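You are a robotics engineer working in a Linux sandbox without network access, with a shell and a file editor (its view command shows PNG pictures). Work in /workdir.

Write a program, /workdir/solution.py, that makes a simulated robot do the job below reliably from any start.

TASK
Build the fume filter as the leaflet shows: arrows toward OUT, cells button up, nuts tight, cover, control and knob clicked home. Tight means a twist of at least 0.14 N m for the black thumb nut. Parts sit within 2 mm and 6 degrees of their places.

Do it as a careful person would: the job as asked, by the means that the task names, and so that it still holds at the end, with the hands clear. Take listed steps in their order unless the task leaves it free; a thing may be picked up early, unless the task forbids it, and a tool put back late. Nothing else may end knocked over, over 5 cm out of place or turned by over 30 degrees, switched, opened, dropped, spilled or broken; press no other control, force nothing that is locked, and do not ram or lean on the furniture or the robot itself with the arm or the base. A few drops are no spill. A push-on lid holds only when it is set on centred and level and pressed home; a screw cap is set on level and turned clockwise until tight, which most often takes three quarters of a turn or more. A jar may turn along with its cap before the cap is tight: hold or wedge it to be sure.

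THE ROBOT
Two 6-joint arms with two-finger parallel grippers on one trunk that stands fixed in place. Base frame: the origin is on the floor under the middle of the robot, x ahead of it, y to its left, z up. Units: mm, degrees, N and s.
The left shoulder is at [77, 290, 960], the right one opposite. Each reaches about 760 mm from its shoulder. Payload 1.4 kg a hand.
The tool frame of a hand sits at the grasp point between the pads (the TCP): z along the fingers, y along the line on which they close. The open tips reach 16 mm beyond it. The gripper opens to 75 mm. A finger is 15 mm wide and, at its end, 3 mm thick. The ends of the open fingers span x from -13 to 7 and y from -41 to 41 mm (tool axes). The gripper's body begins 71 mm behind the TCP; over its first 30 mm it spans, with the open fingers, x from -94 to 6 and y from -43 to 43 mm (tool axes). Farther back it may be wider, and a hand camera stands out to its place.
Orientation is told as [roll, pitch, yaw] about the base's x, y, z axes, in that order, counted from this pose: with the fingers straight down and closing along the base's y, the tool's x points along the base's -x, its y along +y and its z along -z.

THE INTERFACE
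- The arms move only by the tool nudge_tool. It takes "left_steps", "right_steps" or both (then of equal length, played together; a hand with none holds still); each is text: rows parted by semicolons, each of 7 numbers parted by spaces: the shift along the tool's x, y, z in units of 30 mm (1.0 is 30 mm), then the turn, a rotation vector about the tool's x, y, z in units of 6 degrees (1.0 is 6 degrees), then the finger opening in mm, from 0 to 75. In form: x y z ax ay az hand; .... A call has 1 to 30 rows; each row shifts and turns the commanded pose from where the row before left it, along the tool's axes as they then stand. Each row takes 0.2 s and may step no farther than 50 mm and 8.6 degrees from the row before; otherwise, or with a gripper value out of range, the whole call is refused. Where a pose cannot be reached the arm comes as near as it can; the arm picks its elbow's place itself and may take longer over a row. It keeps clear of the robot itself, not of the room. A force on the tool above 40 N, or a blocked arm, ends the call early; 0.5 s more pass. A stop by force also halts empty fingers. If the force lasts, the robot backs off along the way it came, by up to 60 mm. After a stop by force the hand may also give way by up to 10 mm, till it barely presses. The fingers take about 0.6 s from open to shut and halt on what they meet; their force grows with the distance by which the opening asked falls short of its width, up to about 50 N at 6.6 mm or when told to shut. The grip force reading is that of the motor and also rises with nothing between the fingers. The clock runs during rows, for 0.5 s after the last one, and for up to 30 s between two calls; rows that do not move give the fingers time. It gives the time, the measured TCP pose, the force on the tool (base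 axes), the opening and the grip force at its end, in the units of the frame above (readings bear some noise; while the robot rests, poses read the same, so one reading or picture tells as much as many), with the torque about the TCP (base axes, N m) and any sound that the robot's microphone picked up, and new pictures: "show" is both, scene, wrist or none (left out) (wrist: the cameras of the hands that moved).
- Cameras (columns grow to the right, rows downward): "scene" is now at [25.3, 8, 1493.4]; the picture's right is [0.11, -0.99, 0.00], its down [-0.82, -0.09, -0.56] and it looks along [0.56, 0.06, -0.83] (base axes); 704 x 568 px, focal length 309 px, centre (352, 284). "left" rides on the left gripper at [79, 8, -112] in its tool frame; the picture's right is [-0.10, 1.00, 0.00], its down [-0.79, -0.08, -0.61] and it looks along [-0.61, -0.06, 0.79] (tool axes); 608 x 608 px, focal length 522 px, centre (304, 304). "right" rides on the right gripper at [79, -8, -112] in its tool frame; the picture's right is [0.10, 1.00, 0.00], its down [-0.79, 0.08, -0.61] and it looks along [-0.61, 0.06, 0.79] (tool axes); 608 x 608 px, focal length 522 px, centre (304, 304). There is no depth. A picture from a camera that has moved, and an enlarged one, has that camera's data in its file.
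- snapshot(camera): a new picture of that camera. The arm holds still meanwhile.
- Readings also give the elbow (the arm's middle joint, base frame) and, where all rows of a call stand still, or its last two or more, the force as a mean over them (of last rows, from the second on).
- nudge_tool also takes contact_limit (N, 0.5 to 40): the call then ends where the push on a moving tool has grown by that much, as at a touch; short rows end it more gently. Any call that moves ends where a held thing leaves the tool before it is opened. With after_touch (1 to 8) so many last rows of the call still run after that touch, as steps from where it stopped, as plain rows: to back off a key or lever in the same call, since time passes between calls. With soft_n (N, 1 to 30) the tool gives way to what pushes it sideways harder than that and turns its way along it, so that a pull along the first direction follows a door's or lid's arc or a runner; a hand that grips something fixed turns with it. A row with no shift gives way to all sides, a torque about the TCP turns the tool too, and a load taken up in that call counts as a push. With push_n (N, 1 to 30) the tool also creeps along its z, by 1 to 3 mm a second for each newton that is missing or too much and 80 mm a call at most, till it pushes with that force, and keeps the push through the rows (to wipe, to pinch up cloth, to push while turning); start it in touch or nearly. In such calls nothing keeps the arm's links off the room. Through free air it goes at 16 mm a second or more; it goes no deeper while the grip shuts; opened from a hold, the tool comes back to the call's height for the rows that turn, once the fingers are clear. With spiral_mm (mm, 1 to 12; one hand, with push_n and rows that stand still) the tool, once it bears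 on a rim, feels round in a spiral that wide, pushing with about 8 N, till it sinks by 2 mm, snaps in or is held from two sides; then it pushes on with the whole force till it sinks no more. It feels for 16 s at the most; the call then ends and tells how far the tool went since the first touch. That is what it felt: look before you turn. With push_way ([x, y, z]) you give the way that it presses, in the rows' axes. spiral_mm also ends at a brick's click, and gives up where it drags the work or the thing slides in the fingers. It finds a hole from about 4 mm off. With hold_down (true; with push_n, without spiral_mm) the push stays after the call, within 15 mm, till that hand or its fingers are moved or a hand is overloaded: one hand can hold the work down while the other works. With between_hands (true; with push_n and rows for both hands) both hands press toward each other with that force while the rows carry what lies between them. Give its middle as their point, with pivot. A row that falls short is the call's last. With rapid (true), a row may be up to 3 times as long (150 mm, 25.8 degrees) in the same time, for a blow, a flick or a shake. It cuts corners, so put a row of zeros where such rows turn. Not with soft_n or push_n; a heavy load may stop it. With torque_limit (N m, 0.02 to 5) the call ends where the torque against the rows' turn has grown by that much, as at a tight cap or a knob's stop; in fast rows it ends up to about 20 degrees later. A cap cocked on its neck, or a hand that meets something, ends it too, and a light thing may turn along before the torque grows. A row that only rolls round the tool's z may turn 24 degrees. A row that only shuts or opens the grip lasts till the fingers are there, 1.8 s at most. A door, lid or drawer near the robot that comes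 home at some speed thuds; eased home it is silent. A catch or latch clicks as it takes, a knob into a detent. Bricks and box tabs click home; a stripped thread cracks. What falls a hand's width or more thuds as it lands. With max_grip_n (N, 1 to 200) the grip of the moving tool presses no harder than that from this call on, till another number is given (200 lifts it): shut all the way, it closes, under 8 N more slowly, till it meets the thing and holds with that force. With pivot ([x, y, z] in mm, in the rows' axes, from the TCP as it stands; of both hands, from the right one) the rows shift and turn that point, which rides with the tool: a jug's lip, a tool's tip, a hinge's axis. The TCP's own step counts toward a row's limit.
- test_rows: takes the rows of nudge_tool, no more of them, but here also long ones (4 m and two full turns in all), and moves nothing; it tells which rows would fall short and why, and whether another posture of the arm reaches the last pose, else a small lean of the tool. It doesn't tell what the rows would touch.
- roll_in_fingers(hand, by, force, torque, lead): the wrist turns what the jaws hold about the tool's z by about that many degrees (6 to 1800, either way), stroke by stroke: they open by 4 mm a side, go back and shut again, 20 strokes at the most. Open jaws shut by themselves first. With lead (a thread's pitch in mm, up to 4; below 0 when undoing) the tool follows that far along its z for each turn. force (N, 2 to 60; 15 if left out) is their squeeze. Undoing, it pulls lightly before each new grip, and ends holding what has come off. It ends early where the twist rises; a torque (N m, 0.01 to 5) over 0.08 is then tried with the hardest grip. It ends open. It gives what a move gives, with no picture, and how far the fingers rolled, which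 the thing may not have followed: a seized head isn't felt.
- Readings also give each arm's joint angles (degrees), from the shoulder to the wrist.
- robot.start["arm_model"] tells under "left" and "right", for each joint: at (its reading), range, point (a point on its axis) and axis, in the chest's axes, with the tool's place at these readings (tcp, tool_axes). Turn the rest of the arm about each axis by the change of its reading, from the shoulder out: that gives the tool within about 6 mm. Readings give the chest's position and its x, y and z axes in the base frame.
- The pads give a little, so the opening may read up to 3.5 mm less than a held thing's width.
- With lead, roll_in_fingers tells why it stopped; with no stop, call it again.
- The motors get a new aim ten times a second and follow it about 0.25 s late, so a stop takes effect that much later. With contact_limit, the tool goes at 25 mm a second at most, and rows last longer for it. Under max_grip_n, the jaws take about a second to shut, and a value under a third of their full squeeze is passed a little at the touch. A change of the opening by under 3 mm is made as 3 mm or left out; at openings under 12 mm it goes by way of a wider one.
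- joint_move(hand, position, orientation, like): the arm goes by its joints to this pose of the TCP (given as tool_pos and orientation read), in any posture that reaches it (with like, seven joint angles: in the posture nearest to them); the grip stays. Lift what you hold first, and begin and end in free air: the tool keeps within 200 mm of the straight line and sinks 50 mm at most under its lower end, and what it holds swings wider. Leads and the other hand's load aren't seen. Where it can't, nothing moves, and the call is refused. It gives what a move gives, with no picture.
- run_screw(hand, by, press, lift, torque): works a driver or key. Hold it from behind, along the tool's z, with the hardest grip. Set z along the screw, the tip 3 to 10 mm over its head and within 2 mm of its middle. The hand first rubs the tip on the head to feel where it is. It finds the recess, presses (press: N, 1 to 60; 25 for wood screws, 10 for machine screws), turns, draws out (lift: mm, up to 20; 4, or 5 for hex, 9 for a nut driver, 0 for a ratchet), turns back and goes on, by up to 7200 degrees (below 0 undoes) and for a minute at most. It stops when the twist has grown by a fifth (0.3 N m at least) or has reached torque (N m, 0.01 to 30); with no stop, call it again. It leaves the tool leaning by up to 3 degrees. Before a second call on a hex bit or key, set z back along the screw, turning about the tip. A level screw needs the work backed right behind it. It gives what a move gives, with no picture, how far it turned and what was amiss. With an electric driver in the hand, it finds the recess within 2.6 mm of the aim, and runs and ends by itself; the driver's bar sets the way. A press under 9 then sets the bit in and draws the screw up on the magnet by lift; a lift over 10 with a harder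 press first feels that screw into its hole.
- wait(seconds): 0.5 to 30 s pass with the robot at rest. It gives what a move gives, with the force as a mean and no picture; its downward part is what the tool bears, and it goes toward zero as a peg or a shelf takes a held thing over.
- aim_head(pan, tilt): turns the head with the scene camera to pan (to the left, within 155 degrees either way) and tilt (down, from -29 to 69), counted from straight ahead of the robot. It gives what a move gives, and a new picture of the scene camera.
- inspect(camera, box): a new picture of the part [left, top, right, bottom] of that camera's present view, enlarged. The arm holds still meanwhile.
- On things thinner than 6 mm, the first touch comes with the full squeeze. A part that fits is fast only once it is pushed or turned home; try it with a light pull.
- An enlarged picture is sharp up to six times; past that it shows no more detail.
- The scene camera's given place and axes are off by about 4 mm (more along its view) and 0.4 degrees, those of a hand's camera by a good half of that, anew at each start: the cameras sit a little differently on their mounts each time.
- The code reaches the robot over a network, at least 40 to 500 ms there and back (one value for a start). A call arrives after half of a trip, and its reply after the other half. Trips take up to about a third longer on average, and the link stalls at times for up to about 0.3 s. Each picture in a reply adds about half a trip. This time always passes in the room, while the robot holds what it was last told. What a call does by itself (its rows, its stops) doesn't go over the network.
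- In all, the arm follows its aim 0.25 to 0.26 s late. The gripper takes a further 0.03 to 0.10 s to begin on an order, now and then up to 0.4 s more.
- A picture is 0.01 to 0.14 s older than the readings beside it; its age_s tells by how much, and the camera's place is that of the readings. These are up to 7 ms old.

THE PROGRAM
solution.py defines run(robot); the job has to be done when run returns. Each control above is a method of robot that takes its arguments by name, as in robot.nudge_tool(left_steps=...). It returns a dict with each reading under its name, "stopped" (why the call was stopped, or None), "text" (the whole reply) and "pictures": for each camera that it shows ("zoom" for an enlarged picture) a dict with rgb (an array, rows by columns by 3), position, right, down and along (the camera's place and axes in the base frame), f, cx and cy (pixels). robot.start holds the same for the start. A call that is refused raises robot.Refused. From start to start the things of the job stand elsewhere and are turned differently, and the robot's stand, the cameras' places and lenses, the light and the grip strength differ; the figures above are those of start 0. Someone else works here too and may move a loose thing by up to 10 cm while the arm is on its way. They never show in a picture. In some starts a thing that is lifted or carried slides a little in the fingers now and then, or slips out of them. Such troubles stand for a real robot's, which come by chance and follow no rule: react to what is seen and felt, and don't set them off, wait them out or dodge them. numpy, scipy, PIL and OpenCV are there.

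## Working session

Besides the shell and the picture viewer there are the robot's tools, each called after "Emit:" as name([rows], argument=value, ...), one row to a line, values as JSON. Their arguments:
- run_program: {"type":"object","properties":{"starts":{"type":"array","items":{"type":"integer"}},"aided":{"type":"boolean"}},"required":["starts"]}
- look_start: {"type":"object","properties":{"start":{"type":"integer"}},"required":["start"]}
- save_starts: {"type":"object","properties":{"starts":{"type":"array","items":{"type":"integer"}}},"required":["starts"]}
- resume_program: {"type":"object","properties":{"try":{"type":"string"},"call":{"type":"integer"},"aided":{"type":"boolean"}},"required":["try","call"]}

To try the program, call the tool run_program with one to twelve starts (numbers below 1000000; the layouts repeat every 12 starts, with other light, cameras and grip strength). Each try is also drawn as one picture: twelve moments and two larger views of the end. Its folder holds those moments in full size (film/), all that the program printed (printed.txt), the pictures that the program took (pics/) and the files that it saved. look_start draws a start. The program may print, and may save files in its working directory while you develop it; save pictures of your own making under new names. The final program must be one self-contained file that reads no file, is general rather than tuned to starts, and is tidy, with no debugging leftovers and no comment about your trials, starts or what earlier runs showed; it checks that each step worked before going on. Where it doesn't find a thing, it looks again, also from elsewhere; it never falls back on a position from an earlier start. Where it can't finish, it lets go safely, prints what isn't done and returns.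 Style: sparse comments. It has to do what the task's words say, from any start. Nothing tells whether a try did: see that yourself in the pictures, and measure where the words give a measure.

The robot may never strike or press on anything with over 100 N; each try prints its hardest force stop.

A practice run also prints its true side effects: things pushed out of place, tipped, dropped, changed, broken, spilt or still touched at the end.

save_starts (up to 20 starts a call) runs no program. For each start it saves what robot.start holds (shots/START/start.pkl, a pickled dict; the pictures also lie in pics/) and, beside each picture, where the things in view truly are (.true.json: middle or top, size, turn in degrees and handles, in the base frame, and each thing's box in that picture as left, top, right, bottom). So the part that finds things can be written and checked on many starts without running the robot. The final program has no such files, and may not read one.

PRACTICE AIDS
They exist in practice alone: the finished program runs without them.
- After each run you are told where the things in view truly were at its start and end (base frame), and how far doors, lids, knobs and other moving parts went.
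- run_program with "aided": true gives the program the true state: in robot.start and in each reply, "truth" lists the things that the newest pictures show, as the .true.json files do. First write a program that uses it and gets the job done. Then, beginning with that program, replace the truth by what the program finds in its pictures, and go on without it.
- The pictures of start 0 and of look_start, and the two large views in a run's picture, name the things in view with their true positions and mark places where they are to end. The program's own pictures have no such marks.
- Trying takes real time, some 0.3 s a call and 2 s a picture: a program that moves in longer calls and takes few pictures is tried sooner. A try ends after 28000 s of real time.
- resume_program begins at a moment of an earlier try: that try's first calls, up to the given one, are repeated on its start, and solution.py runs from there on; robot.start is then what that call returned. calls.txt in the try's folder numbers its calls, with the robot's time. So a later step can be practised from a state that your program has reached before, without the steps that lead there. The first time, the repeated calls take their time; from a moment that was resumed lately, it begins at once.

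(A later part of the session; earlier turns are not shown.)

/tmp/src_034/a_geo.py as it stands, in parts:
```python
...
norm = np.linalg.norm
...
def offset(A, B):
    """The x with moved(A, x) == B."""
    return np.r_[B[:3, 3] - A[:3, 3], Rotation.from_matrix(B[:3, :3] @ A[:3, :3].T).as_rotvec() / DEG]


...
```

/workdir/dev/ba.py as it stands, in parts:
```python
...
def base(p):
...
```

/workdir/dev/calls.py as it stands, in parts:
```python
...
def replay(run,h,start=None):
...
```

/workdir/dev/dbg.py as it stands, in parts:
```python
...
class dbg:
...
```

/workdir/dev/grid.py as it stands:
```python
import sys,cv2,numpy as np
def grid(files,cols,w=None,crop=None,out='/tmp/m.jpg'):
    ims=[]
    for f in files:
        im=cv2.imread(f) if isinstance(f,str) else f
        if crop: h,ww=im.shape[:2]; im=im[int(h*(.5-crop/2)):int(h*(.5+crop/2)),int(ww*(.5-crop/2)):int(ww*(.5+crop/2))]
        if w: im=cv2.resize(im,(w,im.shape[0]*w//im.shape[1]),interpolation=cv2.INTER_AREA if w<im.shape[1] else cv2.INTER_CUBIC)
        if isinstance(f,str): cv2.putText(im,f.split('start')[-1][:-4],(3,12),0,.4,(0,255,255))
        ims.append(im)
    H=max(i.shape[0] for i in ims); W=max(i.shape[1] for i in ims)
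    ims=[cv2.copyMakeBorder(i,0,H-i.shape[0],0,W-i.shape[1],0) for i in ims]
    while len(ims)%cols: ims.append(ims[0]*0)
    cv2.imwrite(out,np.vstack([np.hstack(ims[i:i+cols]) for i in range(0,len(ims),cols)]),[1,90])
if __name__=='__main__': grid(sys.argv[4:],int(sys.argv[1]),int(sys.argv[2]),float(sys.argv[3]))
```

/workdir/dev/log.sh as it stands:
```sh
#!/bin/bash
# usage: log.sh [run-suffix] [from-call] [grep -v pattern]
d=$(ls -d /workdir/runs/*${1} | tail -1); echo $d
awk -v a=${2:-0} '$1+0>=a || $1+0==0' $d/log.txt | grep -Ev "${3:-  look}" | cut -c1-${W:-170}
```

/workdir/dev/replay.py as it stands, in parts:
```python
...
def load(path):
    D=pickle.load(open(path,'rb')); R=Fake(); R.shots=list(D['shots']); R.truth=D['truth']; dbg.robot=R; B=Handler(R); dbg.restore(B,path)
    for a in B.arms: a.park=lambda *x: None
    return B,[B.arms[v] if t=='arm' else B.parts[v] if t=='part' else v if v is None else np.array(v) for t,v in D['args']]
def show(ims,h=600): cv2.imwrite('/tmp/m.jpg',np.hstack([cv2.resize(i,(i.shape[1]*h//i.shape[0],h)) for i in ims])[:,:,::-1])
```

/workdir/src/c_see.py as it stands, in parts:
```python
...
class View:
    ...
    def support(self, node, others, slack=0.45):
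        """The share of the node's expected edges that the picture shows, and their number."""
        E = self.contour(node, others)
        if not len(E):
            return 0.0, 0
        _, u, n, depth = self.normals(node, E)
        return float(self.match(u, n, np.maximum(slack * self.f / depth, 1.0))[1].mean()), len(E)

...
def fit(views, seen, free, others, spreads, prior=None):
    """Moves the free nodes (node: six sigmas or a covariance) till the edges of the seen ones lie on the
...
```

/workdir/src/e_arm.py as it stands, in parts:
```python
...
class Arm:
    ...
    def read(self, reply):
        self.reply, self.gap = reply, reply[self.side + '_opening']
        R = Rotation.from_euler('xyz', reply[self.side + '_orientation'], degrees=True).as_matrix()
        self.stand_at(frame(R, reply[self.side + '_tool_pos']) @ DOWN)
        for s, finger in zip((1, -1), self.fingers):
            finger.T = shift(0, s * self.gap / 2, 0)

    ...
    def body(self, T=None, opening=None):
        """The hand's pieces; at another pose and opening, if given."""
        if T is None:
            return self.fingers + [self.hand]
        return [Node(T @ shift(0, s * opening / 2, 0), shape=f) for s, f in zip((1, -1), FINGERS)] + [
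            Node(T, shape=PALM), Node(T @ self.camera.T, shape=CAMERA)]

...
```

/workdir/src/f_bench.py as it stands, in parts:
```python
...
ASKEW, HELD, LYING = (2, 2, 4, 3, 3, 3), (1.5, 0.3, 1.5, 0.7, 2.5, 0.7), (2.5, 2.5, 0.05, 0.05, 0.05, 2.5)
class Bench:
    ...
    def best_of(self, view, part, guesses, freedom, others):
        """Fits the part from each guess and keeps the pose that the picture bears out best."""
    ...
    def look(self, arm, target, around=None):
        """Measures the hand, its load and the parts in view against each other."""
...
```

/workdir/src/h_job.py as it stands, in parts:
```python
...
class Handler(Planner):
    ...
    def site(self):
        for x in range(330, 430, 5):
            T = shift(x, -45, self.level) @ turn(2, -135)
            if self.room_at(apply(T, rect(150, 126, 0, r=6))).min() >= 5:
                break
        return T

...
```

View /workdir/runs/036_start4/film.png

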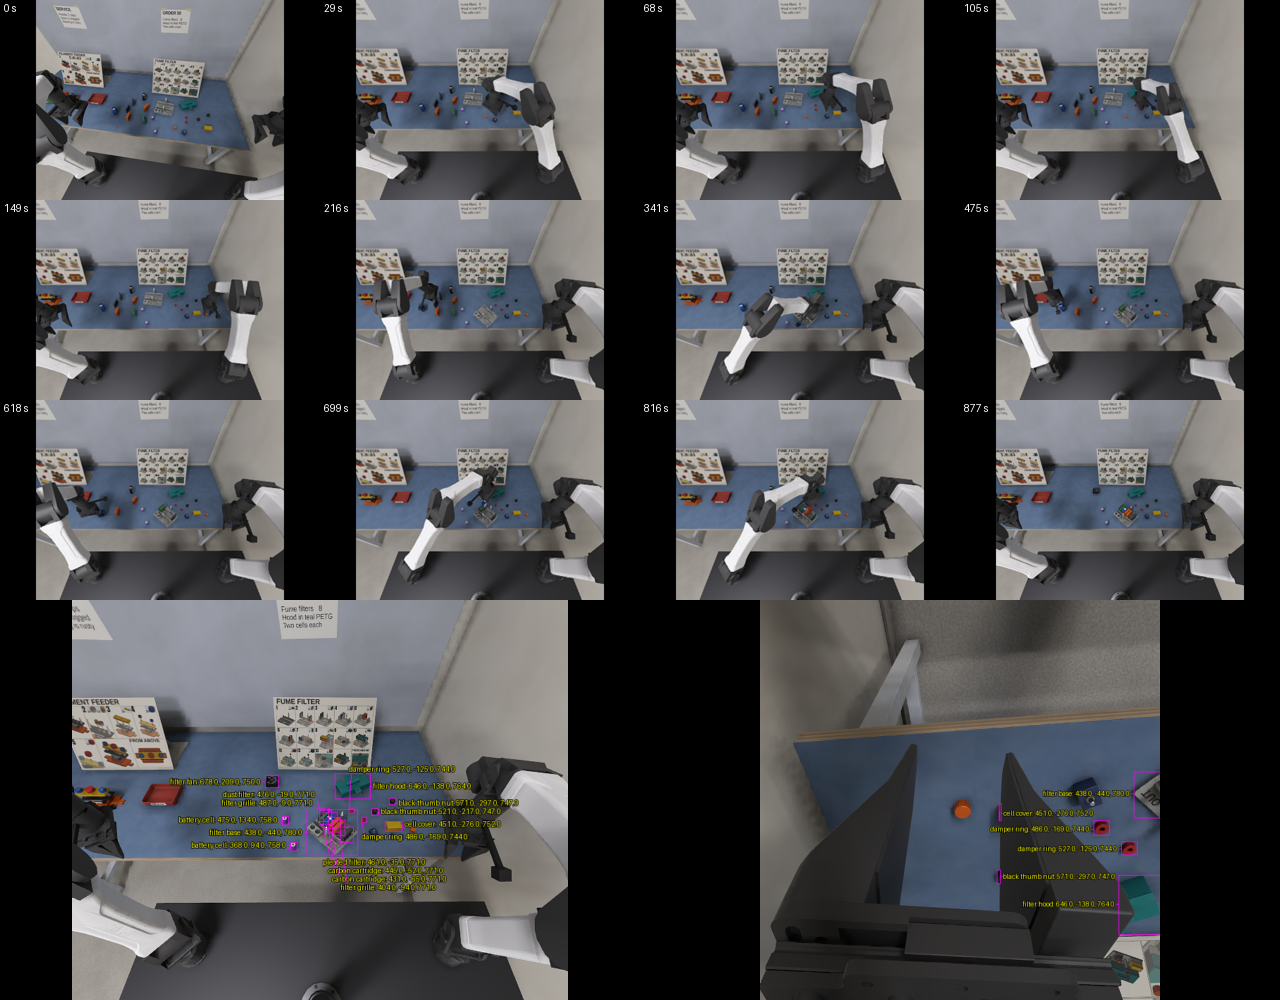

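```bash
cd /workdir; W=190 dev/log.sh 036_start5 660 'zzzz' | head -60
```

```text
/workdir/runs/036_start5
 660  1113   look r [-0.   0.  -0.1 -0.   0.  -0. ] spee:0.71
 660  1113  landed [ 1.2  0.9 -1.2  3.1  2.5 -0.7] 2.69
 663  1122   settle [ 0.8 -0.6 -0.8] 1.13 [-0.  -0.   0.3 -0.5  0.2  0.1] [ 48.  41.  96.  44.  93. -88.]
 666  1130   settle [-1.1  0.5 -1.1] 1.32 [ 0.2  0.1  0.1 -0.1  0.   0.2] [ 48.  41.  96.  44.  93. -88.]
 669  1137   settle [-0.8  0.1 -0.4] 0.92 [ 0.2 -0.   0.2 -0.2  0.1  0.3] [ 48.  41.  96.  44.  93. -88.]
 670  1137   look r [ 0.1 -0.   0.2  0.  -0.1  0. ] base:0.55 cell:0.55 plea:0.74 carb:0.79 carb:0.74 spee:0.63 fan:0.52 gril:0.79
 671  1137   look r [-0.  0. -0.  0.  0. -0.] spee:0.70
 671  1137  landed [-0.5  1.7 -0.1 -0.3 -0.3 -0.2] 1.75
 674  1145   settle [-0.7  0.2 -1.3] 0.82 [ 0.1  0.   0.3 -0.4 -0.1  0.2] [ 48.  41.  96.  44.  93. -88.]
 675  1145   look r [-0. -0. -0.  0. -0.  0.] base:0.61 cell:0.56 plea:0.75 carb:0.80 carb:0.76 spee:0.69 fan:0.58 gril:0.78
 676  1145   look r [-0.   0.  -0.1 -0.   0.  -0. ] spee:0.71
 676  1145  landed [-0.9  1.2 -1.8  0.1 -0.   0. ] 1.70
 676  1145 MARK lined
 678  1149    down [-0.9  0.1  3.   0.1  0.2  0.1] [-0.3  2.3  0.8 -1.8 -0.5 -0.5] [-2.01, -0.7, 6.86]
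 679  1150    press 5.00 [-1.2  0.5 -0.5] [-0.79, -0.91, 7.89]
 680  1152    press 10.00 [-1.8  0.8 -1. ] [-0.57, -0.1, 13.11]
 681  1154    > nudge_tool stopped in row 5 (right hand): the force on the tool passed its limit at 40 N (the readings are from after the stop); the commanded pose is now the measured one
 681  1154 CHANGED stopped in row 5 (right hand): the force on the tool passed its limit at 40 N (the readings are from after the stop); the commanded pose is now the measured one
 685  1168   settle [ 0.3  0.2 -0.3] 0.06 [-0.1  0.1 -0.1 -0.  -0.3 -0. ] [  6.  58.  67.  61.  89. -11.]
 701  1187   base? 0 0.71 [-0.1  2.5 -0.8  0.2 -0.1  0.2]
 701  1187 survey level 738.30 missing [] real 901
 701  1187 fetch speed control [ 471.4 -259.5  748.3] right 2.51 30.00 0.00
 704  1192   look r [-0.3 -1.1  0.8  0.1 -0.  -0.1] knob:0.84 damp:0.84 damp:0.82 spee:0.75
 705  1196   settle [-2.5 -2.2 -1.8] 1.17 [-0.2  0.2  0.2  0.3  0.2 -0.2] [  6.  52.  75.  55.  89. -11.]
 708  1203   settle [ 1.8 -0.7  1.1] 0.78 [-0.  -0.  -0.3 -0.   0.2  0.1] [  6.  52.  74.  55.  89. -11.]
 709  1203   look r [ 0.1  0.1  0.   0.   0.1 -0. ] knob:0.89 damp:0.87 spee:0.73
 709  1203  landed [ 2.3 -0.1  1.1 -0.1 -0.2 -0.2] 0.77
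 711  1206  take speed control [ 0.3 -0.8  1.8 -0.2 -0.3 -0.3]
 713  1209  gap 29.20 30.00 26.20
 717  1219   look r [ 0.5  0.1  0.   0.1 -0.  -0. ] base:0.39 cell:0.76 plea:0.61 dust:0.57 carb:0.61 carb:0.46 spee:0.82 fan:0.58 gril:0.53 gril:0.61
 718  1224   settle [-1.1 -2.4 -0.8] 2.94 [-0.1 -0.2  0.5 -0.1 -0.1  0.1] [ 48.  40.  98.  43.  93. -88.]
 721  1232   settle [-0.8  0.2 -0.9] 0.88 [ 0.1  0.2 -0.2  0.1  0.   0.2] [ 48.  40.  97.  44.  93. -88.]
 722  1232   look r [-0.3  0.5 -0.5 -0.  -0.2  0. ] base:0.55 cell:0.54 plea:0.74 carb:0.77 carb:0.77 spee:0.63 fan:0.55 gril:0.78
 723  1232   look r [ 0.   0.1 -0.1 -0.   0.  -0. ] spee:0.73
 723  1232  landed [-1.9  3.2 -1.8 -0.5 -0.9 -0.1] 3.68
 726  1240   settle [1.  0.1 1.6] 1.16 [-0.  -0.  -0.3  0.3  0.1  0. ] [ 48.  40.  96.  45.  92. -89.]
 729  1248   settle [ 0.3 -1.   0.5] 1.17 [-0.2 -0.3  0.3 -0.2 -0.2 -0.2] [ 48.  40.  97.  44.  92. -89.]
 732  1255   settle [0.1 0.5 0.6] 0.51 [ 0.  -0.1  0.1 -0.2  0.   0.3] [ 48.  40.  97.  44.  92. -88.]
 733  1255   look r [-0.   0.   0.2 -0.  -0.   0. ] base:0.58 cell:0.63 plea:0.78 carb:0.79 carb:0.74 spee:0.69 fan:0.51 gril:0.76
 734  1255   look r [-0.   0.1 -0.1  0.   0.  -0. ] spee:0.74
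 734  1255  landed [-0.1  2.1  0.5  0.2 -0.1 -0.2] 2.46
 737  1263   settle [ 0.1 -0.3  0.2] 0.37 [-0.  -0.  -0.   0.   0.1  0. ] [ 48.  40.  97.  44.  92. -89.]
 738  1263   look r [ 0.  -0.   0.2 -0.  -0.  -0. ] base:0.57 cell:0.60 plea:0.77 carb:0.78 carb:0.77 spee:0.68 fan:0.51 gril:0.75
 739  1263   look r [-0.  0. -0. -0.  0.  0.] spee:0.78
 739  1263  landed [ 0.4  0.9 -0.1 -0.3 -0.1 -0.1] 0.97
 739  1263 MARK lined
 741  1267    down [-1.  -0.9 -2.1 -0.1  0.2  0. ] [-0.2  1.7  0.3 -1.  -0.4 -0.4] [-0.61, 0.52, 5.94]
 742  1268    press 5.00 [-1.1  0.6 -0.3] [0.24, 0.25, 7.29]
 743  1270    press 10.00 [-1.7  0.6 -1.2] [1.07, 1.56, 12.58]
 744  1272    > nudge_tool heard: snap
 744  1272    press 15.00 [-2.6  0.9 -2.9] [1.38, 1.89, 18.17]
 751  1280   look r [ 0.1 -0.2 -0.1  0.1 -0.2 -0. ] base:0.41 cell:0.71 plea:0.52 dust:0.54 carb:0.62 carb:0.47 spee:0.47[ 0.1  1.6  2.5  2.7 -1.  -0.4] fan:0.69 gril:0.64
 751  1280    sits 0.49 [ 0.1  0.1 -0.7 -0.1  0.2  0.1]
 751  1280 SEAT speed control [ 44. -46.  16.] [ 0.1  0.1 -0.7 -0.1  0.2  0.1] real 972
 751  1280 stage hood [ 696.6 -209.   761.8] right 13.55 60.00 48.56
 755  1290   look r [ 1.   2.1 -1.7  0.5 -1.7  0.1] hood:0.55[ 1.9 -2.3  0.  -0.   0.  -0.2]
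 758  1293   look r [-0.  0. -0.  0. -0. -0.] hood:0.54
 761  1300   settle [-2.  -1.8  2.1] 1.19 [-0.1 -0.7  0.7  0.2 -0.1 -0.2] [ 9. 62. 60. 12. 99.  8.]
 764  1306   settle [1.5 0.1 0.6] 0.44 [-0.   0.4 -0.9  0.5  0.   0.2] [ 9. 63. 58. 13. 99.  9.]
```

```bash
cd /workdir; W=170 dev/log.sh 036_start6 405 'zzzz' | awk '$1<=530' | head -70; cat dev/replay.py
```

```text
/workdir/runs/036_start6
 405   611   look l [-0.2  0.1 -1.1 -0.   0.  -0.1] base:0.69 hood:0.56[-0.7  1.6  0.  -0.1 -0.1 -1. ] cell:0.90 plea:0.79 dust:0.85 carb:0.85[-0.2 -3.4  2.5 -1.7 -0.4 -0
 405   611    sits 0.81 [-0.  -0.1 -0.4 -0.2 -0.2 -0.3]
 405   611 SEAT carbon cartridge [19.3 10.  31. ] [-0.  -0.1 -0.4 -0.2 -0.2 -0.3] true [20.   9.6 31. ] yaw 0.00 tilt 0 [746.0, 796.0] real 447
 405   611 fetch fan [538.6 297.1 765.5] left 1.81 20.00 19.95
 408   616   look l [-0.3  0.3 -0.2 -0.2  0.1  0. ] cell:0.83 fan:0.84
 411   622   settle [-0.1 -0.1  1.1] 0.07 [-0.  -0.4  0.5 -0.5  0.   0.2] [ 1. 45. 81. 34. 93.  8.]
 412   622   look l [ 0.2 -0.3  0.8  0.  -0.   0. ] cell:0.82 fan:0.88
 412   622  landed [ 0.9 -1.7  1.1  0.  -0.4  0.1] 1.03
 414   625  take fan [ 1.8 -1.4 -0.8 -0.  -0.4  0.1]
 416   628  gap 19.60 20.00 16.50
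 420   636   look l [ 0.6  1.9 -0.7 -0.   0.   0.1] base:0.72 hood:0.59 cell:0.89 plea:0.79 dust:0.84 carb:0.81 carb:0.84 damp:0.89 spee:0.70 fan:0.76 gril:0.91 gril:0.60
 423   643   settle [-0.6 -1.4 -0.4] 2.09 [ 0.   0.1 -0.1 -0.1 -0.4 -0.2] [47. 52. 66. 42. 90.  0.]
 426   650   settle [ 1.  -1.3  0.5] 1.18 [-0.   0.2 -0.4  0.1 -0.1 -0.1] [47. 52. 66. 42. 90.  0.]
 429   657   settle [-0.5  0.7 -0.5] 0.59 [ 0.  -0.   0.1  0.   0.1  0. ] [47. 51. 66. 42. 91.  0.]
 430   657   look l [ 0.3  0.1  0.8  0.  -0.1 -0. ] base:0.74 hood:0.51[-2.2  2.   0.  -0.1 -0.1 -1.1] cell:0.88 plea:0.88 dust:0.93 carb:0.80 carb:0.88 damp:0.90 spee:0.
 431   657   look l [ 0.1  0.  -0.  -0.   0.  -0. ] fan:0.66
 431   657  landed [-1.7  2.   0.8  0.1  0.6 -0.8] 2.21
 434   665   settle [-0.3  1.1 -0.1] 1.11 [-0.1 -0.3  0.6 -0.3 -0.1 -0.1] [47. 51. 67. 41. 91.  1.]
 437   672   settle [ 0.3  0.3 -0.7] 0.64 [-0.1  0.   0.1 -0.2 -0.   0.1] [47. 52. 66. 41. 91.  1.]
 438   672   look l [-0.   0.   0.1  0.  -0.  -0. ] base:0.74 hood:0.53[-1.6  2.4  0.  -0.1 -0.1 -1.1] cell:0.88 plea:0.89 dust:0.94 carb:0.85 carb:0.88 knob:0.97 damp:0.
 439   672   look l [ 0.1 -0.   0.  -0.   0.  -0. ] fan:0.75
 439   672  landed [ 1.1 -0.4 -2.  -0.1 -0.6  1.3] 1.63
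 442   679   settle [-0.6  0.8  0.2] 0.70 [-0.1 -0.2  0.3 -0.  -0.2 -0.2] [47. 51. 66. 42. 90. -0.]
 443   679   look l [-0. -0. -0.  0. -0. -0.] base:0.70 hood:0.50[-1.1  2.7 -0.  -0.1 -0.  -1.2] cell:0.88 plea:0.87 dust:0.93 carb:0.80 carb:0.88 damp:0.88 spee:0.70 fan
 444   679   look l [ 0. -0.  0. -0.  0.  0.] fan:0.72
 444   679  landed [-3.   2.7  0.5  0.9  0.8 -1.1] 3.65
 447   687   settle [-1.   0.4 -1.1] 0.89 [ 0.  -0.   0.3 -0.1 -0.1  0. ] [47. 51. 68. 40. 91.  1.]
 448   687   look l [ 0.1  0.1  0.1  0.1 -0.   0. ] base:0.74 hood:0.52[-1.7  1.3 -0.  -0.1 -0.1 -1.5] cell:0.89 plea:0.87 dust:0.92 carb:0.84 carb:0.88 knob:0.90 damp:0.
 449   687   look l [ 0.1 -0.  -0.  -0.   0.  -0. ] fan:0.77
 449   687  landed [ 1.6 -0.3 -3.3 -0.8 -0.5 -0.3] 1.83
 452   696   settle [0.6 0.2 1.9] 0.79 [-0.1  0.  -0.5  0.5 -0.1  0. ] [47. 51. 66. 42. 91.  1.]
 453   696   look l [-0.   0.  -0.2  0.   0.  -0. ] base:0.74 hood:0.53[-1.6  1.5  0.  -0.1 -0.1 -1.3] cell:0.89 plea:0.88 dust:0.94 carb:0.88 carb:0.89 knob:0.96 damp:0.
 454   696   look l [ 0.2  0.   0.  -0.   0.  -0. ] fan:0.66
 454   696  landed [-0.6  2.   2.   0.7  0.   0.8] 2.73
 456   699 CHANGED the hand does not come to its place
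 462   712   settle [-1.4 -0.5 -2.4] 0.25 [ 0.   0.2  0.2 -0.3 -0.2 -0. ] [ 12.  29. 113.  18.  89.  -4.]
 478   730   base? 0 0.71 [-0.4 -1.6 -0.6  0.  -0.1  0.1]
 478   730 survey level 740.49 missing [] real 545
 478   730 fetch fan [440.4 218.2 765.5] left 1.80 20.00 20.00
 481   736   look l [-0.1  0.7  1.5  0.1 -0.   0.2] cell:0.80 cell:0.79 damp:0.87[-0.8 -1.9  0.   0.   0.  -0. ] fan:0.91
 484   741   settle [-0.4 -1.2  0.5] 0.71 [ 0.2  0.  -0.2  0.3  0.2  0.2] [ 12.  28. 110.  22.  89.  -4.]
 485   741   look l [-0.1 -0.6 -0.4 -0.   0.   0. ] cell:0.75 cell:0.85 fan:0.91
 485   741  landed [-0.8 -2.8 -0.3  0.1  0.1 -0.2] 1.62
 488   747   settle [ 0.5 -1.   0.2] 0.52 [ 0.  -0.1  0.1 -0.3 -0.3 -0. ] [ 12.  28. 110.  22.  88.  -4.]
 489   747   look l [ 0.1 -0.1  0.2 -0.   0.  -0. ] cell:0.77 cell:0.85 fan:0.91
 489   747  landed [ 0.3 -0.6 -0.5 -0.2 -0.2 -0.1] 0.35
 490   749  take fan [ 0.6 -0.8  1.8 -0.2  0.  -0.1]
 492   752  gap 19.50 20.00 16.30
 496   759   look l [ 0.1  0.8 -0.2 -0.3 -0.1 -0. ] base:0.69 hood:0.60 cell:0.88 plea:0.77 dust:0.84 carb:0.85 carb:0.80 knob:0.95 damp:0.89 spee:0.69 fan:0.79 gril:0.90
 499   766   settle [-0.1  0.7 -1. ] 0.72 [ 0.   0.2 -0.2  0.3  0.1 -0.1] [47. 52. 65. 44. 90.  2.]
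 500   766   look l [ 0.1 -0.2 -0.3  0.1  0.  -0.1] base:0.75 hood:0.54[-1.9  2.   0.  -0.1 -0.1 -0.8] cell:0.90 plea:0.90 dust:0.94 carb:0.85 carb:0.88 knob:0.96 damp:0.
 501   766   look l [ 0.3  0.1 -0.1 -0.  -0.   0. ] fan:0.77
 501   766  landed [-2.5  2.6  0.8  1.4  1.2  0.2] 3.86
 504   774   settle [-1.5  1.4 -1.2] 1.44 [-0.   0.4 -0.6  0.8 -0.1 -0.1] [46. 51. 66. 41. 90.  2.]
 507   781   settle [-2.1  0.7 -1.7] 1.96 [ 0.1  0.1  0.2  0.1  0.  -0.1] [47. 51. 67. 40. 90.  2.]
 510   787   settle [ 0.2 -0.3 -0.5] 0.30 [-0.1  0.1 -0.  -0.1 -0.2 -0. ] [46. 51. 67. 40. 89.  2.]
 511   787   look l [ 0.1  0.1  0.2  0.  -0.  -0. ] base:0.72 hood:0.52[-1.7  1.6  0.  -0.1 -0.1 -1.1] cell:0.91 plea:0.86 dust:0.94 carb:0.82 carb:0.89 knob:0.92 damp:0.
 512   787   look l [ 0.  -0.  -0.1 -0.  -0.   0. ] fan:0.79
 512   787  landed [ 2.4 -1.7 -3.4 -1.  -1.2  0.7] 3.25
 515   796   settle [-1.5  0.3 -1.5] 1.41 [ 0.1 -0.1  0.4 -0.2 -0.   0.1] [46. 51. 65. 43. 89.  1.]
 518   803   settle [ 0.7 -0.6  0. ] 0.68 [-0.   0.  -0.  -0.1 -0.1 -0.1] [46. 51. 65. 43. 89.  1.]
 519   803   look l [ 0.1  0.1  0.2  0.   0.  -0. ] base:0.75 hood:0.52[-2.   1.5  0.  -0.1 -0.1 -0.9] cell:0.90 plea:0.84 dust:0.93 carb:0.87 carb:0.88 knob:0.95 damp:0.
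 520   803   look l [ 0.1 -0.  -0.  -0.   0.   0. ] fan:0.78
 520   803  landed [ 0.9 -0.  -1.   0.1 -0.2 -0.4] 1.21
 520   803 MARK lined
 521   805    down [ 0.8 -1.3 13.9  0.   0.  -0.5] [-0.1  1.1  0.9 -0.8 -0.5 -0.5] [0.1, -0.12, 1.78]
 527   811   look l [-0.   0.2 -1.5 -0.   0.  -0. ] base:0.72 hood:0.55 cell:0.90 plea:0.80 dust:0.86 carb:0.88 carb:0.86 knob:0.99 damp:0.89 spee:0.69 fan:0.78 gril:0.95
 527   811    sits 0.77 [-0.3 -0.   0.4 -0.3 -0.2 -0.5]
 527   811 SEAT fan [40.6 10.  31. ] [-0.3 -0.   0.4 -0.3 -0.2 -0.5] true [40.5  9.9 31. ] yaw 0.00 tilt 0 [746.0, 796.0] real 608
# exec this; B,args=load('runs/x/k_0108.pkl'); B.look(*args)
import sys,pickle,json,time,glob; sys.path.insert(0,'/workdir/dev')
for f in sorted(glob.glob('/workdir/src/*.py')): exec(open(f).read())
exec(open('/workdir/dev/dbg.py').read())
START=pickle.load(open('/workdir/shots/0/start.pkl','rb'))
class Fake:
    start=START; n=0; last={'time_s':0}; truth=None
    def nxt(s,**k): return {'pictures':{c:{**p,'rgb':cv2.imdecode(p['rgb'],1)} for c,p in s.shots.pop(0).items()}}
    snapshot=inspect=aim_head=nxt
dbg.f=sys.stdout; OUT=[]; dbg.save=classmethod(lambda c,n,im: OUT.append(im))
def load(path):
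    D=pickle.load(open(path,'rb')); R=Fake(); R.shots=list(D['shots']); R.truth=D['truth']; dbg.robot=R; B=Handler(R); dbg.restore(B,path)
    for a in B.arms: a.park=lambda *x: None
    return B,[B.arms[v] if t=='arm' else B.parts[v] if t=='part' else v if v is None else np.array(v) for t,v in D['args']]
def show(ims,h=600): cv2.imwrite('/tmp/m.jpg',np.hstack([cv2.resize(i,(i.shape[1]*h//i.shape[0],h)) for i in ims])[:,:,::-1])
```

```bash
cd /workdir; cat > /tmp/r1.py <<'E'
exec(open('/workdir/dev/replay.py').read())
for n in (420,430,438,443,448,453):
    B,a=load('runs/036_start6/k_%04d.pkl'%n)
    arm=a[0]; before=arm.load.T
    dbg.f=open('/dev/null','w'); B.look(*a); dbg.f=sys.stdout
    print(n,'before',offset(arm.anchor,before),'after',offset(arm.anchor,arm.load.T), 'base',offset(B.site(),B.base.T))
show(OUT[1:3]+OUT[6:7],h=520)
E
python /tmp/r1.py
```

```text
420 before [0. 0. 0. 0. 0. 0.] after [-0.2  0.1 -1.1  0.7  0.2 -1.4] base [ 6.6  5.4  0.6 -0.5  0.2  1.1]
430 before [-0.2  0.1 -1.1  0.7  0.3 -1.4] after [ 3.4  0.1 -4.7  1.1  1.9 -1. ] base [ 6.7  6.2  0.6 -0.4  0.2  1. ]
438 before [ 1.6 -0.3 -3.1  1.4  0.7 -0.7] after [ 0.2  0.2 -1.9  0.6  0.4 -1.7] base [ 7.2  6.7  0.6 -0.3  0.2  1. ]
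443 before [ 0.2  0.2 -1.9  0.7  0.4 -1.7] after [ 2.7  0.2 -4.   0.9  1.5 -0.9] base [ 7.7  7.   0.6 -0.3  0.2  1. ]
448 before [ 2.6  0.2 -3.9  0.9  1.6 -0.8] after [ 0.  -0.3 -1.6  1.2  0.5 -0.5] base [ 7.2  6.3  0.6 -0.3  0.2  0.9]
453 before [ 0.  -0.3 -1.6  1.2  0.5 -0.5] after [ 0.1 -0.3 -1.9  1.3  0.3 -0.5] base [ 7.5  6.4  0.6 -0.2  0.2  0.9]
```

View /tmp/m.jpg

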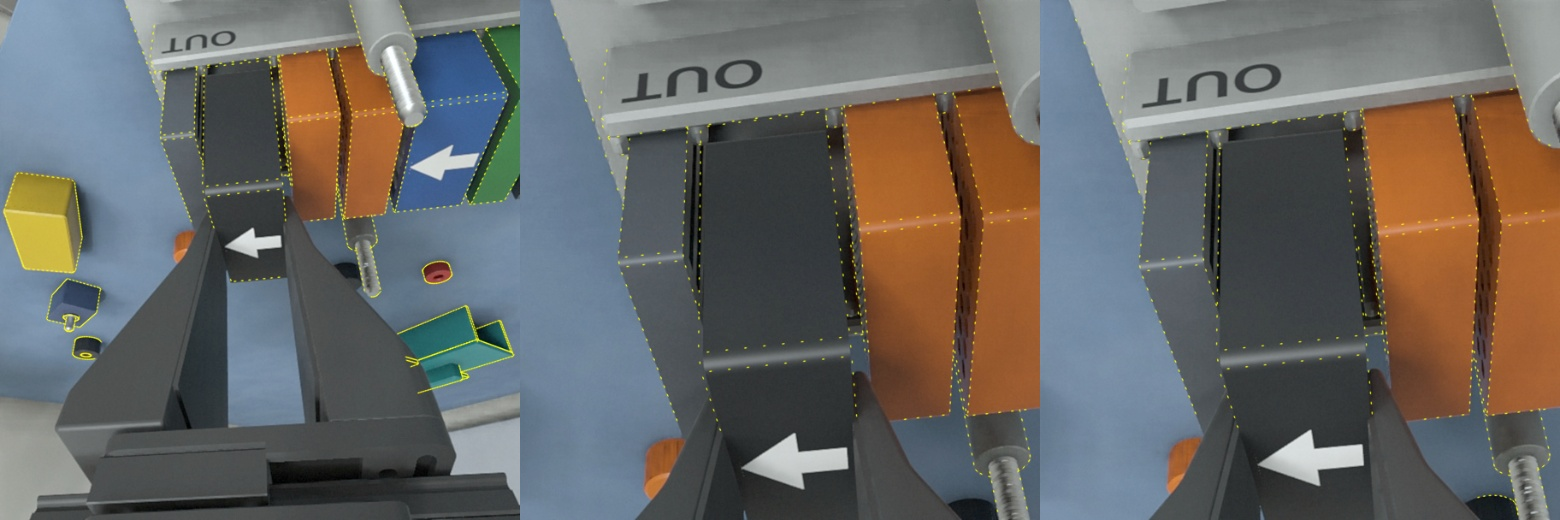

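```bash
cd /workdir; cat > /tmp/r2.py <<'E'
exec(open('/workdir/dev/replay.py').read())
import collections
for run in ('036_start2','036_start4','036_start5','036_start6'):
    print(run); last=None; rows=[]
    for f in sorted(glob.glob(f'runs/{run}/k_*.pkl')):
        S=pickle.load(open(f,'rb'))['S']
        held=[(n,ref,v) for n,ref,v in S['parts'] if ref in (0,1)]
        if not held: 
            if rows: print('  ',name,first,*[np.round(r,1) for r in rows[1:4]]); rows=[]
            last=None; continue
        name,ref,v=held[0]
        if last is None: last=v['T']; first=f[-8:-4]
        rows.append(offset(last,v['T']))
E
python /tmp/r2.py | sed 's/  */ /g; s/-0\. /0 /g; s/0\. /0 /g' | awk 'NF>3 || /start/' | cut -c1-150
```

```text
036_start2
 grille 0165 [ 0.1 0.3 -0.7 -0.3 0 0.4] [ 1.9 0.1 -2.5 0.3 1.2 0.4] [ 0.2 0 -0.9 0.3 0 0.1]
 grille 0228 [ 2.6 0.1 0.1 -0.3 5.2 -0.2] [ 2.6 0.1 -0.3 0 5.2 -0.3] [ 2.5 0.3 -0.4 -0.3 5.4 -0.1]
 dust filter 0291 [-0.6 -0.1 0 0.4 0.2 -0.3]
 pleated filter 0326 [-0.1 0.1 -0.5 -0.5 -0.1 0.4]
 carbon cartridge 0360 [-0.1 -0.1 -0.3 0 -0.1 0.1] [ 0.3 -0.1 -0.6 -0.1 0.2 0.2] [ 0.3 -0.1 -0.6 -0.1 0.2 0.2]
 carbon cartridge 0434 [-0.4 0.4 -0.1 -1.4 0.1 1.6]
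 fan 0469 [ 0.4 0.1 -0.3 -0.4 0.3 0.5] [ 0.5 0.2 -0.5 -0.4 0.1 0.3]
 fan 0556 [-0.7 -0.1 -0.6 0.5 0.2 -0.1] [ 1.3 -0.3 -1.7 -0.2 3.4 0.4] [-2. 0 1.4 0.1 -0.4 0 ]
 fan 0625 [-0.3 -0.2 -0.7 0.9 0.3 -0.4]
 cell 0656 [-0.5 0 -0.3 0.2 -0.5 0 ] [-0.9 0 0.3 -0.3 0 0 ] [-0.9 0 0.2 -0.2 0 0 ]
 cell 0710 [-0.7 0.1 0 -0.3 -0.7 0 ] [-0.9 0 0.3 0.1 0 0 ] [-0.9 -0.1 0.3 -0.1 -0.1 0 ]
 cell cover 0757 [-1.2 -0.1 0.2 0.1 -1. 0.6] [-0.7 -0.1 -0.6 -0.1 -0.4 0.4] [-0.8 -0.1 -0.5 -0.1 -0.6 0.4]
 speed control 0797 [-1.3 0.2 1.9 0.2 -1.8 -0.2] [ 1.9 -0.1 -1.8 -0.1 1.1 0 ]
 hood 0842 [ 1.1 0 -0.6 0.1 -2.4 0.1] [ 1.1 -0.1 -0.5 0 -2.4 0.1] [ 1.1 -0.1 -0.4 0 -2.5 0.1]
 damper ring 0878 [ 0 0 -0.6 0 -0.2 0 ] [ 0.3 0 -1. 0 -0.7 0 ] [ 0.3 0 -1. 0 -0.8 0 ]
 damper ring 0924 [ 0.2 0 -0.8 0.1 -0.9 0 ] [ 1.3 -0.2 0.5 0.2 0.2 0 ] [ 1.3 -0.2 0.5 0.2 0.5 0 ]
 thumb nut 0972 [-0.2 0 1.1 0 -1.3 0 ] [-0.1 0 1. 0 -2.8 0 ] [-0.1 0 1.1 0 -1.4 0 ]
 thumb nut 1265 [-0.4 0 0.1 0.1 -0.2 0 ]
 knob 1506 [-0.5 0.1 1.1 0 -0.4 0 ] [-0.3 0 0.9 0 -0.5 0 ]
036_start4
 grille 0139 [ 0 -0.2 -0.3 0.4 -0.2 -0.2] [ 0 -0.1 -0.4 -0.1 -0.4 0 ] [ 0 -0.1 -0.3 -0.1 -0.4 0 ]
 grille 0182 [ 0.6 0.1 -1. -0.3 -0.2 0.2] [ 0.5 0 -0.9 -0.2 -0.1 0 ]
 dust filter 0224 [ 0.4 -0.4 -0.8 0.9 0.2 -0.3] [ 0.5 -0.6 -1.1 1. 0.1 0.4] [ 0.6 -0.5 -1.2 0.8 0.1 0.5]
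 pleated filter 0394 [-0.1 0.1 0 -0.6 0 0.5] [-0.1 0.1 0 -0.6 -0.1 0.4]
 carbon cartridge 0428 [ 0 -0.5 -0.2 -0.2 0.1 2.4] [ 0.2 0.5 -0.3 -1.4 0.1 0.3]
 carbon cartridge 0463 [-0.3 0.3 0.3 -1.2 0.2 0.5] [-0.1 -0.1 -0.1 -0.7 0.2 1.5]
036_start5
 grille 0123 [ 0 0.1 -0.1 0.7 0 0.3] [0 -0.1 0.1 0.7 -0.1 0.5]
 grille 0201 [-0.5 -0.4 0.5 1.6 0 0.1] [-0.3 -0.3 -0.3 1.5 -0.3 0.2]
 dust filter 0238 [ 0.4 0 -0.3 0.7 -0.1 -0.5] [ 0.4 -0.2 -0.3 0.7 -0.1 0.2]
 pleated filter 0286 [ 0.8 0.3 0.4 -0.4 2. 0.3] [ 0.8 0.3 0.3 -0.4 2.3 0.4] [ 0.9 0.3 0.1 -0.5 2.2 0.3]
 carbon cartridge 0365 [-0.1 -0.2 0.2 0.6 0.2 -0.4]
 carbon cartridge 0397 [-0.2 0.2 -0.3 0.1 0 0 ] [-0.1 0.2 -0.6 0 -0.1 0.1]
 fan 0469 [0 -0.1 0 0.4 0 0 ] [ 3.4 0.2 -4.5 0.4 1.5 0.1] [ 0.1 -0.3 -0.4 0.8 -0.1 0.2]
 cell 0518 [ 0.7 0.1 -0.6 -0.1 -0.1 0 ] [ 0.8 0 -0.8 0 0.1 0 ] [ 0.8 0 -0.8 0.1 0.1 0 ]
 cell 0563 [ 0.6 -0.1 -1.2 0.7 -0.1 -0.2] [ 0.3 0 -0.8 0.2 0.2 -0.1]
 cell cover 0605 [-0.7 -0.1 4.5 0.6 -1.8 -0.2] [ 0.2 -0.3 3. 0.4 -0.7 -0.3]
 speed control 0646 [-0.7 0.2 0.9 0.4 -0.5 -0.2] [-0.7 0.3 0.9 0.3 -0.6 -0.2] [-0.3 0 2. 0.9 -4.7 0.2]
 speed control 0717 [-1. 0.3 2.5 0.2 -4.7 -0.2] [-0.8 0.2 2.3 0.5 -4.1 0.2] [-0.9 0.2 2.3 0.5 -4.4 0.1]
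 hood 0809 [ 0.8 0 -0.1 0.1 -2.3 0.1] [ 0.8 0 -0.1 0.1 -2.6 0.1] [ 0.7 0 -0.1 0.1 -2.9 0.1]
 damper ring 0862 [ 0.2 0.1 -0.7 0.1 -1.3 0 ] [ 0.3 0 -1. 0.1 -0.9 0 ] [ 0.2 0.1 -1. 0.1 -0.4 0 ]
 damper ring 0909 [ 0 0 0.4 0 0.6 0 ] [ 0.2 0 0.2 0 -0.2 0 ]
 thumb nut 0946 [-0.3 0.1 0.6 0 -0.9 0 ] [-0.1 0.1 0.3 0 -1. 0 ]
 thumb nut 1183 [0 0.1 0.2 0.1 -1.1 0 ]
 knob 1412 [-0.8 0.1 1.7 0 -0.5 0 ]
036_start6
 grille 0144 [-0.2 0.2 -1. -0.3 0 0.6] [ 1.6 0.2 -2.9 -0.3 1.2 1. ] [-0.2 0.1 -1.1 -0.2 -0.1 0.4]
 grille 0222 [ 0 -0.4 -0.9 1.4 0.2 -0.1] [ 0 -0.5 -0.9 1.2 0.1 0.1] [-0.1 -0.6 -0.8 1.2 0.1 0.4]
 dust filter 0261 [-0.7 -0.7 -0.1 1.9 0.1 0.2] [ 1.7 -0.4 -2.3 1.7 2. 0.5] [-0.5 -0.6 -0.7 1.7 0.1 0.4]
 pleated filter 0298 [-0.4 0.3 -0.6 -1. 0 0.9]
 carbon cartridge 0325 [-0.4 -0.4 -0.3 1. 0.1 0.5]
 carbon cartridge 0387 [ 0.1 0.4 0 -1.1 0.3 0.4]
 fan 0420 [-0.2 0.1 -1.1 0.7 0.3 -1.4] [ 1.6 -0.3 -3.1 1.4 0.7 -0.7] [ 0.2 0.2 -1.9 0.7 0.4 -1.7]
 fan 0496 [-0.5 -0.1 -0.7 -0.2 0.2 0.9] [ 2.6 0.4 -4.9 -0.2 1.8 0.6] [-0.2 0.2 -1.4 -0.5 0.2 0.1]
 cell 0540 [-0.3 0 0.1 0.1 -0.2 0 ] [-0.3 -0.1 0.3 0.2 0.3 0 ] [-0.5 -0.1 0.4 0.3 0.2 0 ]
 cell 0585 [-0.3 0 -1.1 0.1 -0.1 0 ] [-0.2 -0.1 -1.3 0.2 0.1 0 ]
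 cell cover 0619 [ 0.7 -0.1 -0.2 0.4 -1.2 0.2] [ 1. -0.1 -0.7 0.2 -1. 0.2] [ 1. 0 -0.6 0.2 -1.2 0.2]
 speed control 0665 [-0.9 0.1 0.9 -0.3 0 0.1]
 hood 0742 [ 1. -0.2 -0.5 0 -2.3 0 ] [ 1. -0.2 -0.6 -0.1 -2.3 0 ] [ 1. -0.2 -0.6 -0.1 -2.4 0 ]
 hood 0821 [-0.6 0 -0.1 0 0 0 ] [-0.8 0 0 0 -0.1 0 ] [-0.7 0 0 0 -0.1 0 ]
 damper ring 0873 [ 0.4 0 -0.5 0 -1.6 0 ] [ 0.4 0 -0.6 0 -0.9 0 ] [ 0.5 0 -0.7 0 -1.2 0 ]
 damper ring 0953 [ 0.4 0 -0.6 0 -0.9 0 ] [ 0.6 0 -1. 0 -0.9 0 ]
 thumb nut 0980 [-0.4 0 0.4 0 0.3 0 ] [-0.6 0 0.9 -0.1 0.1 0 ]
 thumb nut 1225 [ 0.5 0 0.3 0.1 -0.3 0 ] [ 0.5 0 0.4 0 -0.1 0 ]
 knob 1482 [-0.6 0 0.2 0 0.1 0 ] [-0.6 0 0.3 -0.1 0.3 0 ]
```

```bash
cd /workdir; cat > /tmp/r3.py <<'E'
exec(open('/workdir/dev/replay.py').read())
STEADY=(0.6,0.3,0.6,0.7,0.8,0.7)
for run in ('036_start2','036_start4','036_start5','036_start6'):
    print(run); anchor=None
    for f in sorted(glob.glob(f'runs/{run}/k_*.pkl')):
        S=pickle.load(open(f,'rb'))['S']
        if not [1 for n,ref,v in S['parts'] if ref in (0,1)]: anchor=None; continue
        B,a=load(f); arm=a[0]; L=arm.load
        if anchor is None: anchor=first=L.T
        view=arm.view(); others=B.parts+arm.body()
        L.T=anchor; fit([view],[L],{L:STEADY},others,(1,0.7,0.5)); s1=view.support(L,others); T1=L.T
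        B.best_of(view,L,[anchor],HELD,others); s2=view.support(L,others); T2=L.T
        d=offset(T1,T2)
        if norm(d)>1.5: print('  ',f[-8:-4],L.kind.name[:8],'%.2f %.2f'%(s1[0],s2[0]),s1[1],s2[1],offset(first,T1),offset(first,T2))
        anchor=T2 if s2[0]>s1[0]+0.08 else T1
E
python /tmp/r3.py | sed 's/  */ /g; s/-0\. /0 /g; s/0\. /0 /g' | cut -c1-150
```

```text
036_start2
 0175 grille 0.77 0.80 90 93 [ 0 0 -0.5 0.2 0.1 0.3] [ 1.9 0.1 -2.7 0.3 1.2 0.4]
 0228 grille 0.60 0.78 75 77 [ 1.2 0 -0.6 -0.6 1.2 0.2] [ 2.5 0.1 0.3 -0.3 4.9 -0.2]
 0298 dust fil 0.67 0.94 69 66 [-0.1 0.1 0.3 0.3 -0.2 -0.1] [ 1.3 0 4.6 0.2 -2. 0.1]
 0380 carbon c 0.60 0.61 68 67 [ 0.2 0 0 -0.5 0.1 0.5] [ 0.2 -0.1 1.5 -0.4 0.5 0.5]
 0441 carbon c 0.77 0.90 75 75 [ 0.2 0.2 0.5 -0.3 -1.4 0.3] [ 1.6 0.2 2.5 -0.3 -0.1 0.5]
 0567 fan 0.75 0.62 92 91 [-1.5 -0.1 0.7 0.3 -0.2 -0.1] [ 1.3 -0.3 -1.9 0.2 3. 0 ]
 0590 fan 0.72 0.71 92 92 [-1.8 0.1 1.3 0.3 0 -0.2] [ 0.2 0 -0.8 0.1 1.9 -0.2]
 0630 fan 0.69 0.60 92 94 [ 0 -0.2 -1. 0.9 0.4 -0.4] [ 1.4 -0.3 -2.5 0.8 1.7 -0.3]
 0799 speed co 0.71 0.70 69 70 [-1. 0 1.7 0.3 -1.7 0 ] [ 1.2 -0.1 -0.6 0.1 1. -0.3]
 0842 hood 0.53 0.75 362 367 [ 0.2 -0.1 -1. -0.1 0.1 -0.1] [ 1.1 -0.1 -0.6 0 -2.2 0.1]
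 0980 thumb nu 0.82 0.86 37 38 [0 0 0.9 0 -0.9 0 ] [-0.3 0 1.3 0 -2.4 0 ]
036_start4
 0160 grille 0.66 0.67 68 69 [ 0.3 -0.1 -0.4 0.1 0.1 -0.1] [ 1.1 -0.4 -1.4 0.7 0.5 0.6]
036_start5
 0144 grille 0.73 0.71 74 74 [ 0.5 0 -0.6 1. 0.4 0.4] [ 1.7 0.2 -2.2 1. 1.1 0.4]
 0477 fan 0.63 0.68 84 85 [ 0.1 -0.2 -0.3 0.4 -0.1 0.1] [ 3.3 0.1 -4.2 0.6 1.5 0.2]
 0605 cell cov 0.86 0.91 56 57 [ 0.2 -0.3 2.6 0.5 0.6 -0.2] [-0.5 -0.2 4. 0.4 -1.1 -0.2]
 0659 speed co 0.52 0.51 69 71 [-0.2 0 1.9 0.6 -0.9 -0.1] [ 1.3 -0.1 0.3 0.4 -2.1 -0.4]
 0670 speed co 0.56 0.62 69 69 [-0.1 -0.1 1.9 0.8 -1.7 0 ] [ 0.1 -0.1 1.6 0.8 -3.9 0 ]
 0675 speed co 0.63 0.68 69 69 [-0.3 -0.1 2.1 0.8 -3. 0.1] [-0.3 -0.1 2.1 0.8 -4.5 0.2]
 0717 speed co 0.70 0.78 69 69 [-0.6 0.2 1.5 0.4 -0.9 -0.1] [-0.9 0.3 2.3 0.2 -3.9 -0.1]
 0773 hood 0.40 0.37 314 307 [ 0.2 -0.3 -0.7 0.2 0.1 -0.1] [ 2.1 -0.1 -1.7 -0.1 -0.7 0.6]
 0831 hood 0.61 0.72 384 387 [0 0 -0.4 0.2 -0.4 0.1] [ 0.6 0 -0.1 0.2 -2.4 0.1]
 0839 hood 0.69 0.55 360 357 [ 0.5 -0.1 -0.1 0.3 -3.7 0.1] [0 0 -0.2 0.3 -1.8 0.1]
036_start6
 0148 grille 0.75 0.77 89 91 [-0.2 0.2 -0.9 -0.3 0 0.6] [ 1.7 0.3 -3.2 -0.2 1.1 1.1]
 0240 grille 0.78 0.76 61 63 [ 0.3 -0.6 -1.2 1.2 0.3 1.1] [ 1.4 -0.5 -2.6 1.3 0.9 1.2]
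 0430 fan 0.64 0.61 107 84 [ 0.1 0.2 -1.6 0.5 0 -1.7] [ 3.6 0.1 -5.5 1.3 1.9 -1. ]
 0443 fan 0.66 0.65 107 85 [ 0.1 0.1 -1.6 0.5 0.1 -1.2] [ 2.9 0.2 -4.7 1. 1.6 -1.1]
 0453 fan 0.66 0.63 107 107 [ 0.2 0.1 -1.8 0.4 0.1 -1.4] [ 1.3 0.2 -3. 0.4 0.7 -1.1]
 0500 fan 0.66 0.69 84 86 [-0.2 0 -1.2 -0.2 0 0.9] [ 2.5 0.2 -4.6 0.1 1.7 1.1]
 0742 hood 0.62 0.74 379 382 [ 0.2 -0.2 -0.9 0 0.2 0.1] [ 0.9 -0.2 -0.6 -0.1 -2. 0.1]
```

```bash
cd /workdir; W=230 dev/log.sh 036_start6 750 'zzzz' | awk '$1<=803' | grep -v settle | head -30; python dev/grid.py 3 600 0 runs/036_start6/l_0770.jpg runs/036_start6/l_0784.jpg runs/036_start6/l_0859.jpg
```

```text
/workdir/runs/036_start6
 751  1167   look l [-0.1  0.1  0.5  0.   0.1 -0. ] base:0.47 hood:0.74[ 0.9 -0.2 -0.6 -0.1 -2.3  0. ] plea:0.60 dust:0.70 carb:0.51 fan:0.50 gril:0.66 gril:0.64 thum:0.83[ 2.9 -1.4  0.  -0.   0.   0. ]
 752  1167   look l [-0.   0.1  0.1 -0.  -0.  -0. ] hood:0.81
 752  1167  landed [-0.5 -0.  -0.2  0.3 -0.   0.1] 0.56
 752  1167 MARK lined
 756  1173    stall [ 1.3 -2.3  3.9 -0.2 -0.5 -0. ] [-0.3  1.9  2.  -2.3 -1.  -0.6] [-1.33, 0.15, 6.22]
 757  1190    > nudge_tool the left tool went since the first touch: [0.1, -0.1, -0.4]
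 758  1190    seek [ 1.4 -3.9  4.4 -1.1 -1.6 -0.2] [0. 0. 0. 0. 0. 0.] None
 760  1193    down [ 1.6 -3.7  4.  -1.1 -1.6 -0.1] [ 0.   0.7  1.2 -1.9 -0.  -0.1] [3.06, -2.56, 5.27]
 761  1194    press 5.00 [-0.8  0.6 -0.9] [0.54, -0.43, 8.0]
 763  1196   look l [-0.   0.1 -0.9  0.2  0.1  0. ] base:0.57 hood:0.75[ 1.4 -0.2 -1.1 -0.1 -1.2  0. ] thum:0.76[ 1.8 -2.2  0.  -0.  -0.   0. ]
 764  1196   look l [ 0.3 -0.3 -0.1  0.1  0.1  0. ] hood:0.84
 764  1196    seen [ 1.5 -1.1  3.6 -0.  -0.7 -0.2] [ 0.  -0.1 -0.1  0.2 -0.   0.1] [0.63, -0.3, 1.32]
 764  1196    sits 0.80 [-0.3  0.6  4.8 -0.1  0.4 -0.2]
 770  1202   look l [ 0.1 -0.1 -1.3  0.1 -0.1  0. ] base:0.74[ 1.7 -1.9  0.  -0.   0.   0.1] hood:0.60[-0.4  0.3  2.3 -0.8  0.7 -0.6] thum:0.81
 770  1202    sits 0.73 [-0.4  0.   2.2  0.   0.6 -0.4]
 770  1202 SEAT hood [ 0.  10.  50.1] [-0.4  0.   2.2  0.   0.6 -0.4] true [-0.5 10.6 50. ] yaw 0.00 tilt 0 [767.0, 814.0] real 944
 774  1211   look l [-0.2  0.3  0.8 -0.4 -0.2  0.1] base:0.73 hood:0.74[ 0.1  1.3 -0.5 -1.6 -0.4 -0.2] knob:0.88 damp:0.91 damp:0.95[ 1.9 -1.6 -0.   0.   0.  -0.4] thum:0.86 thum:0.93
 774  1211  landed [-0.3  0.2  2.3 -0.4 -0.5  0.2] 0.09
 777  1216    press 5.00 [-0.9  0.1 -0.4] [1.06, -0.6, 8.99]
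 778  1218    press 8.50 [-1.7  0.5 -1.2] [-0.12, 0.19, 11.71]
 779  1219    press 12.00 [-2.5  0.3 -2. ] [0.56, -0.18, 15.29]
 784  1225   look l [-0.3  0.7 -0.6 -0.  -0.1  0. ] base:0.62 hood:0.69 knob:0.89 damp:0.93[-0.3 -2.6 -0.   0.   0.  -0.2] damp:0.97[ 2.  -1.9 -0.  -0.   0.  -0.2] thum:0.85[-0.2 -3.9  0.   0.  -0.  -0.1] thum:0.91[ 1.7 -1.3  0.  
 784  1225    sits 0.71 [-0.2  0.3  2.3  0.8  0.4 -0.5]
 784  1225 SEAT hood [ 0.  10.  50.1] [-0.2  0.3  2.3  0.8  0.4 -0.5] true [-0.5 10.6 50. ] yaw 0.00 tilt 0 [767.0, 814.0] real 963
 788  1230   look l [-0.5  0.   0.8 -0.1 -0.1 -0. ] base:0.78[ 0.4  2.   0.  -0.   0.   0. ] hood:0.73[ 0.   1.1 -0.4 -2.  -0.1 -0.2] knob:0.88[ 0.5  2.1 -0.  -0.   0.  -0.1] damp:0.94 damp:0.96 thum:0.84[ 0.6 -2.  -0.   0.   0.  
 788  1230  landed [-2.3 -0.8  1.6 -0.3 -0.3  0. ] 1.44
 792  1235   look l [-0.1  0.4  0.1  0.  -0.1 -0. ] base:0.76 hood:0.71 knob:0.91 damp:0.96 damp:0.97 thum:0.86[ 0.3 -3.3  0.   0.   0.   0.2]
 792  1235  landed [ 0.3  1.8 -2.5  0.1 -0.   0.1] 1.12
 795  1240    press 5.00 [-1.   0.3 -0.1] [2.11, -2.0, 9.03]
```

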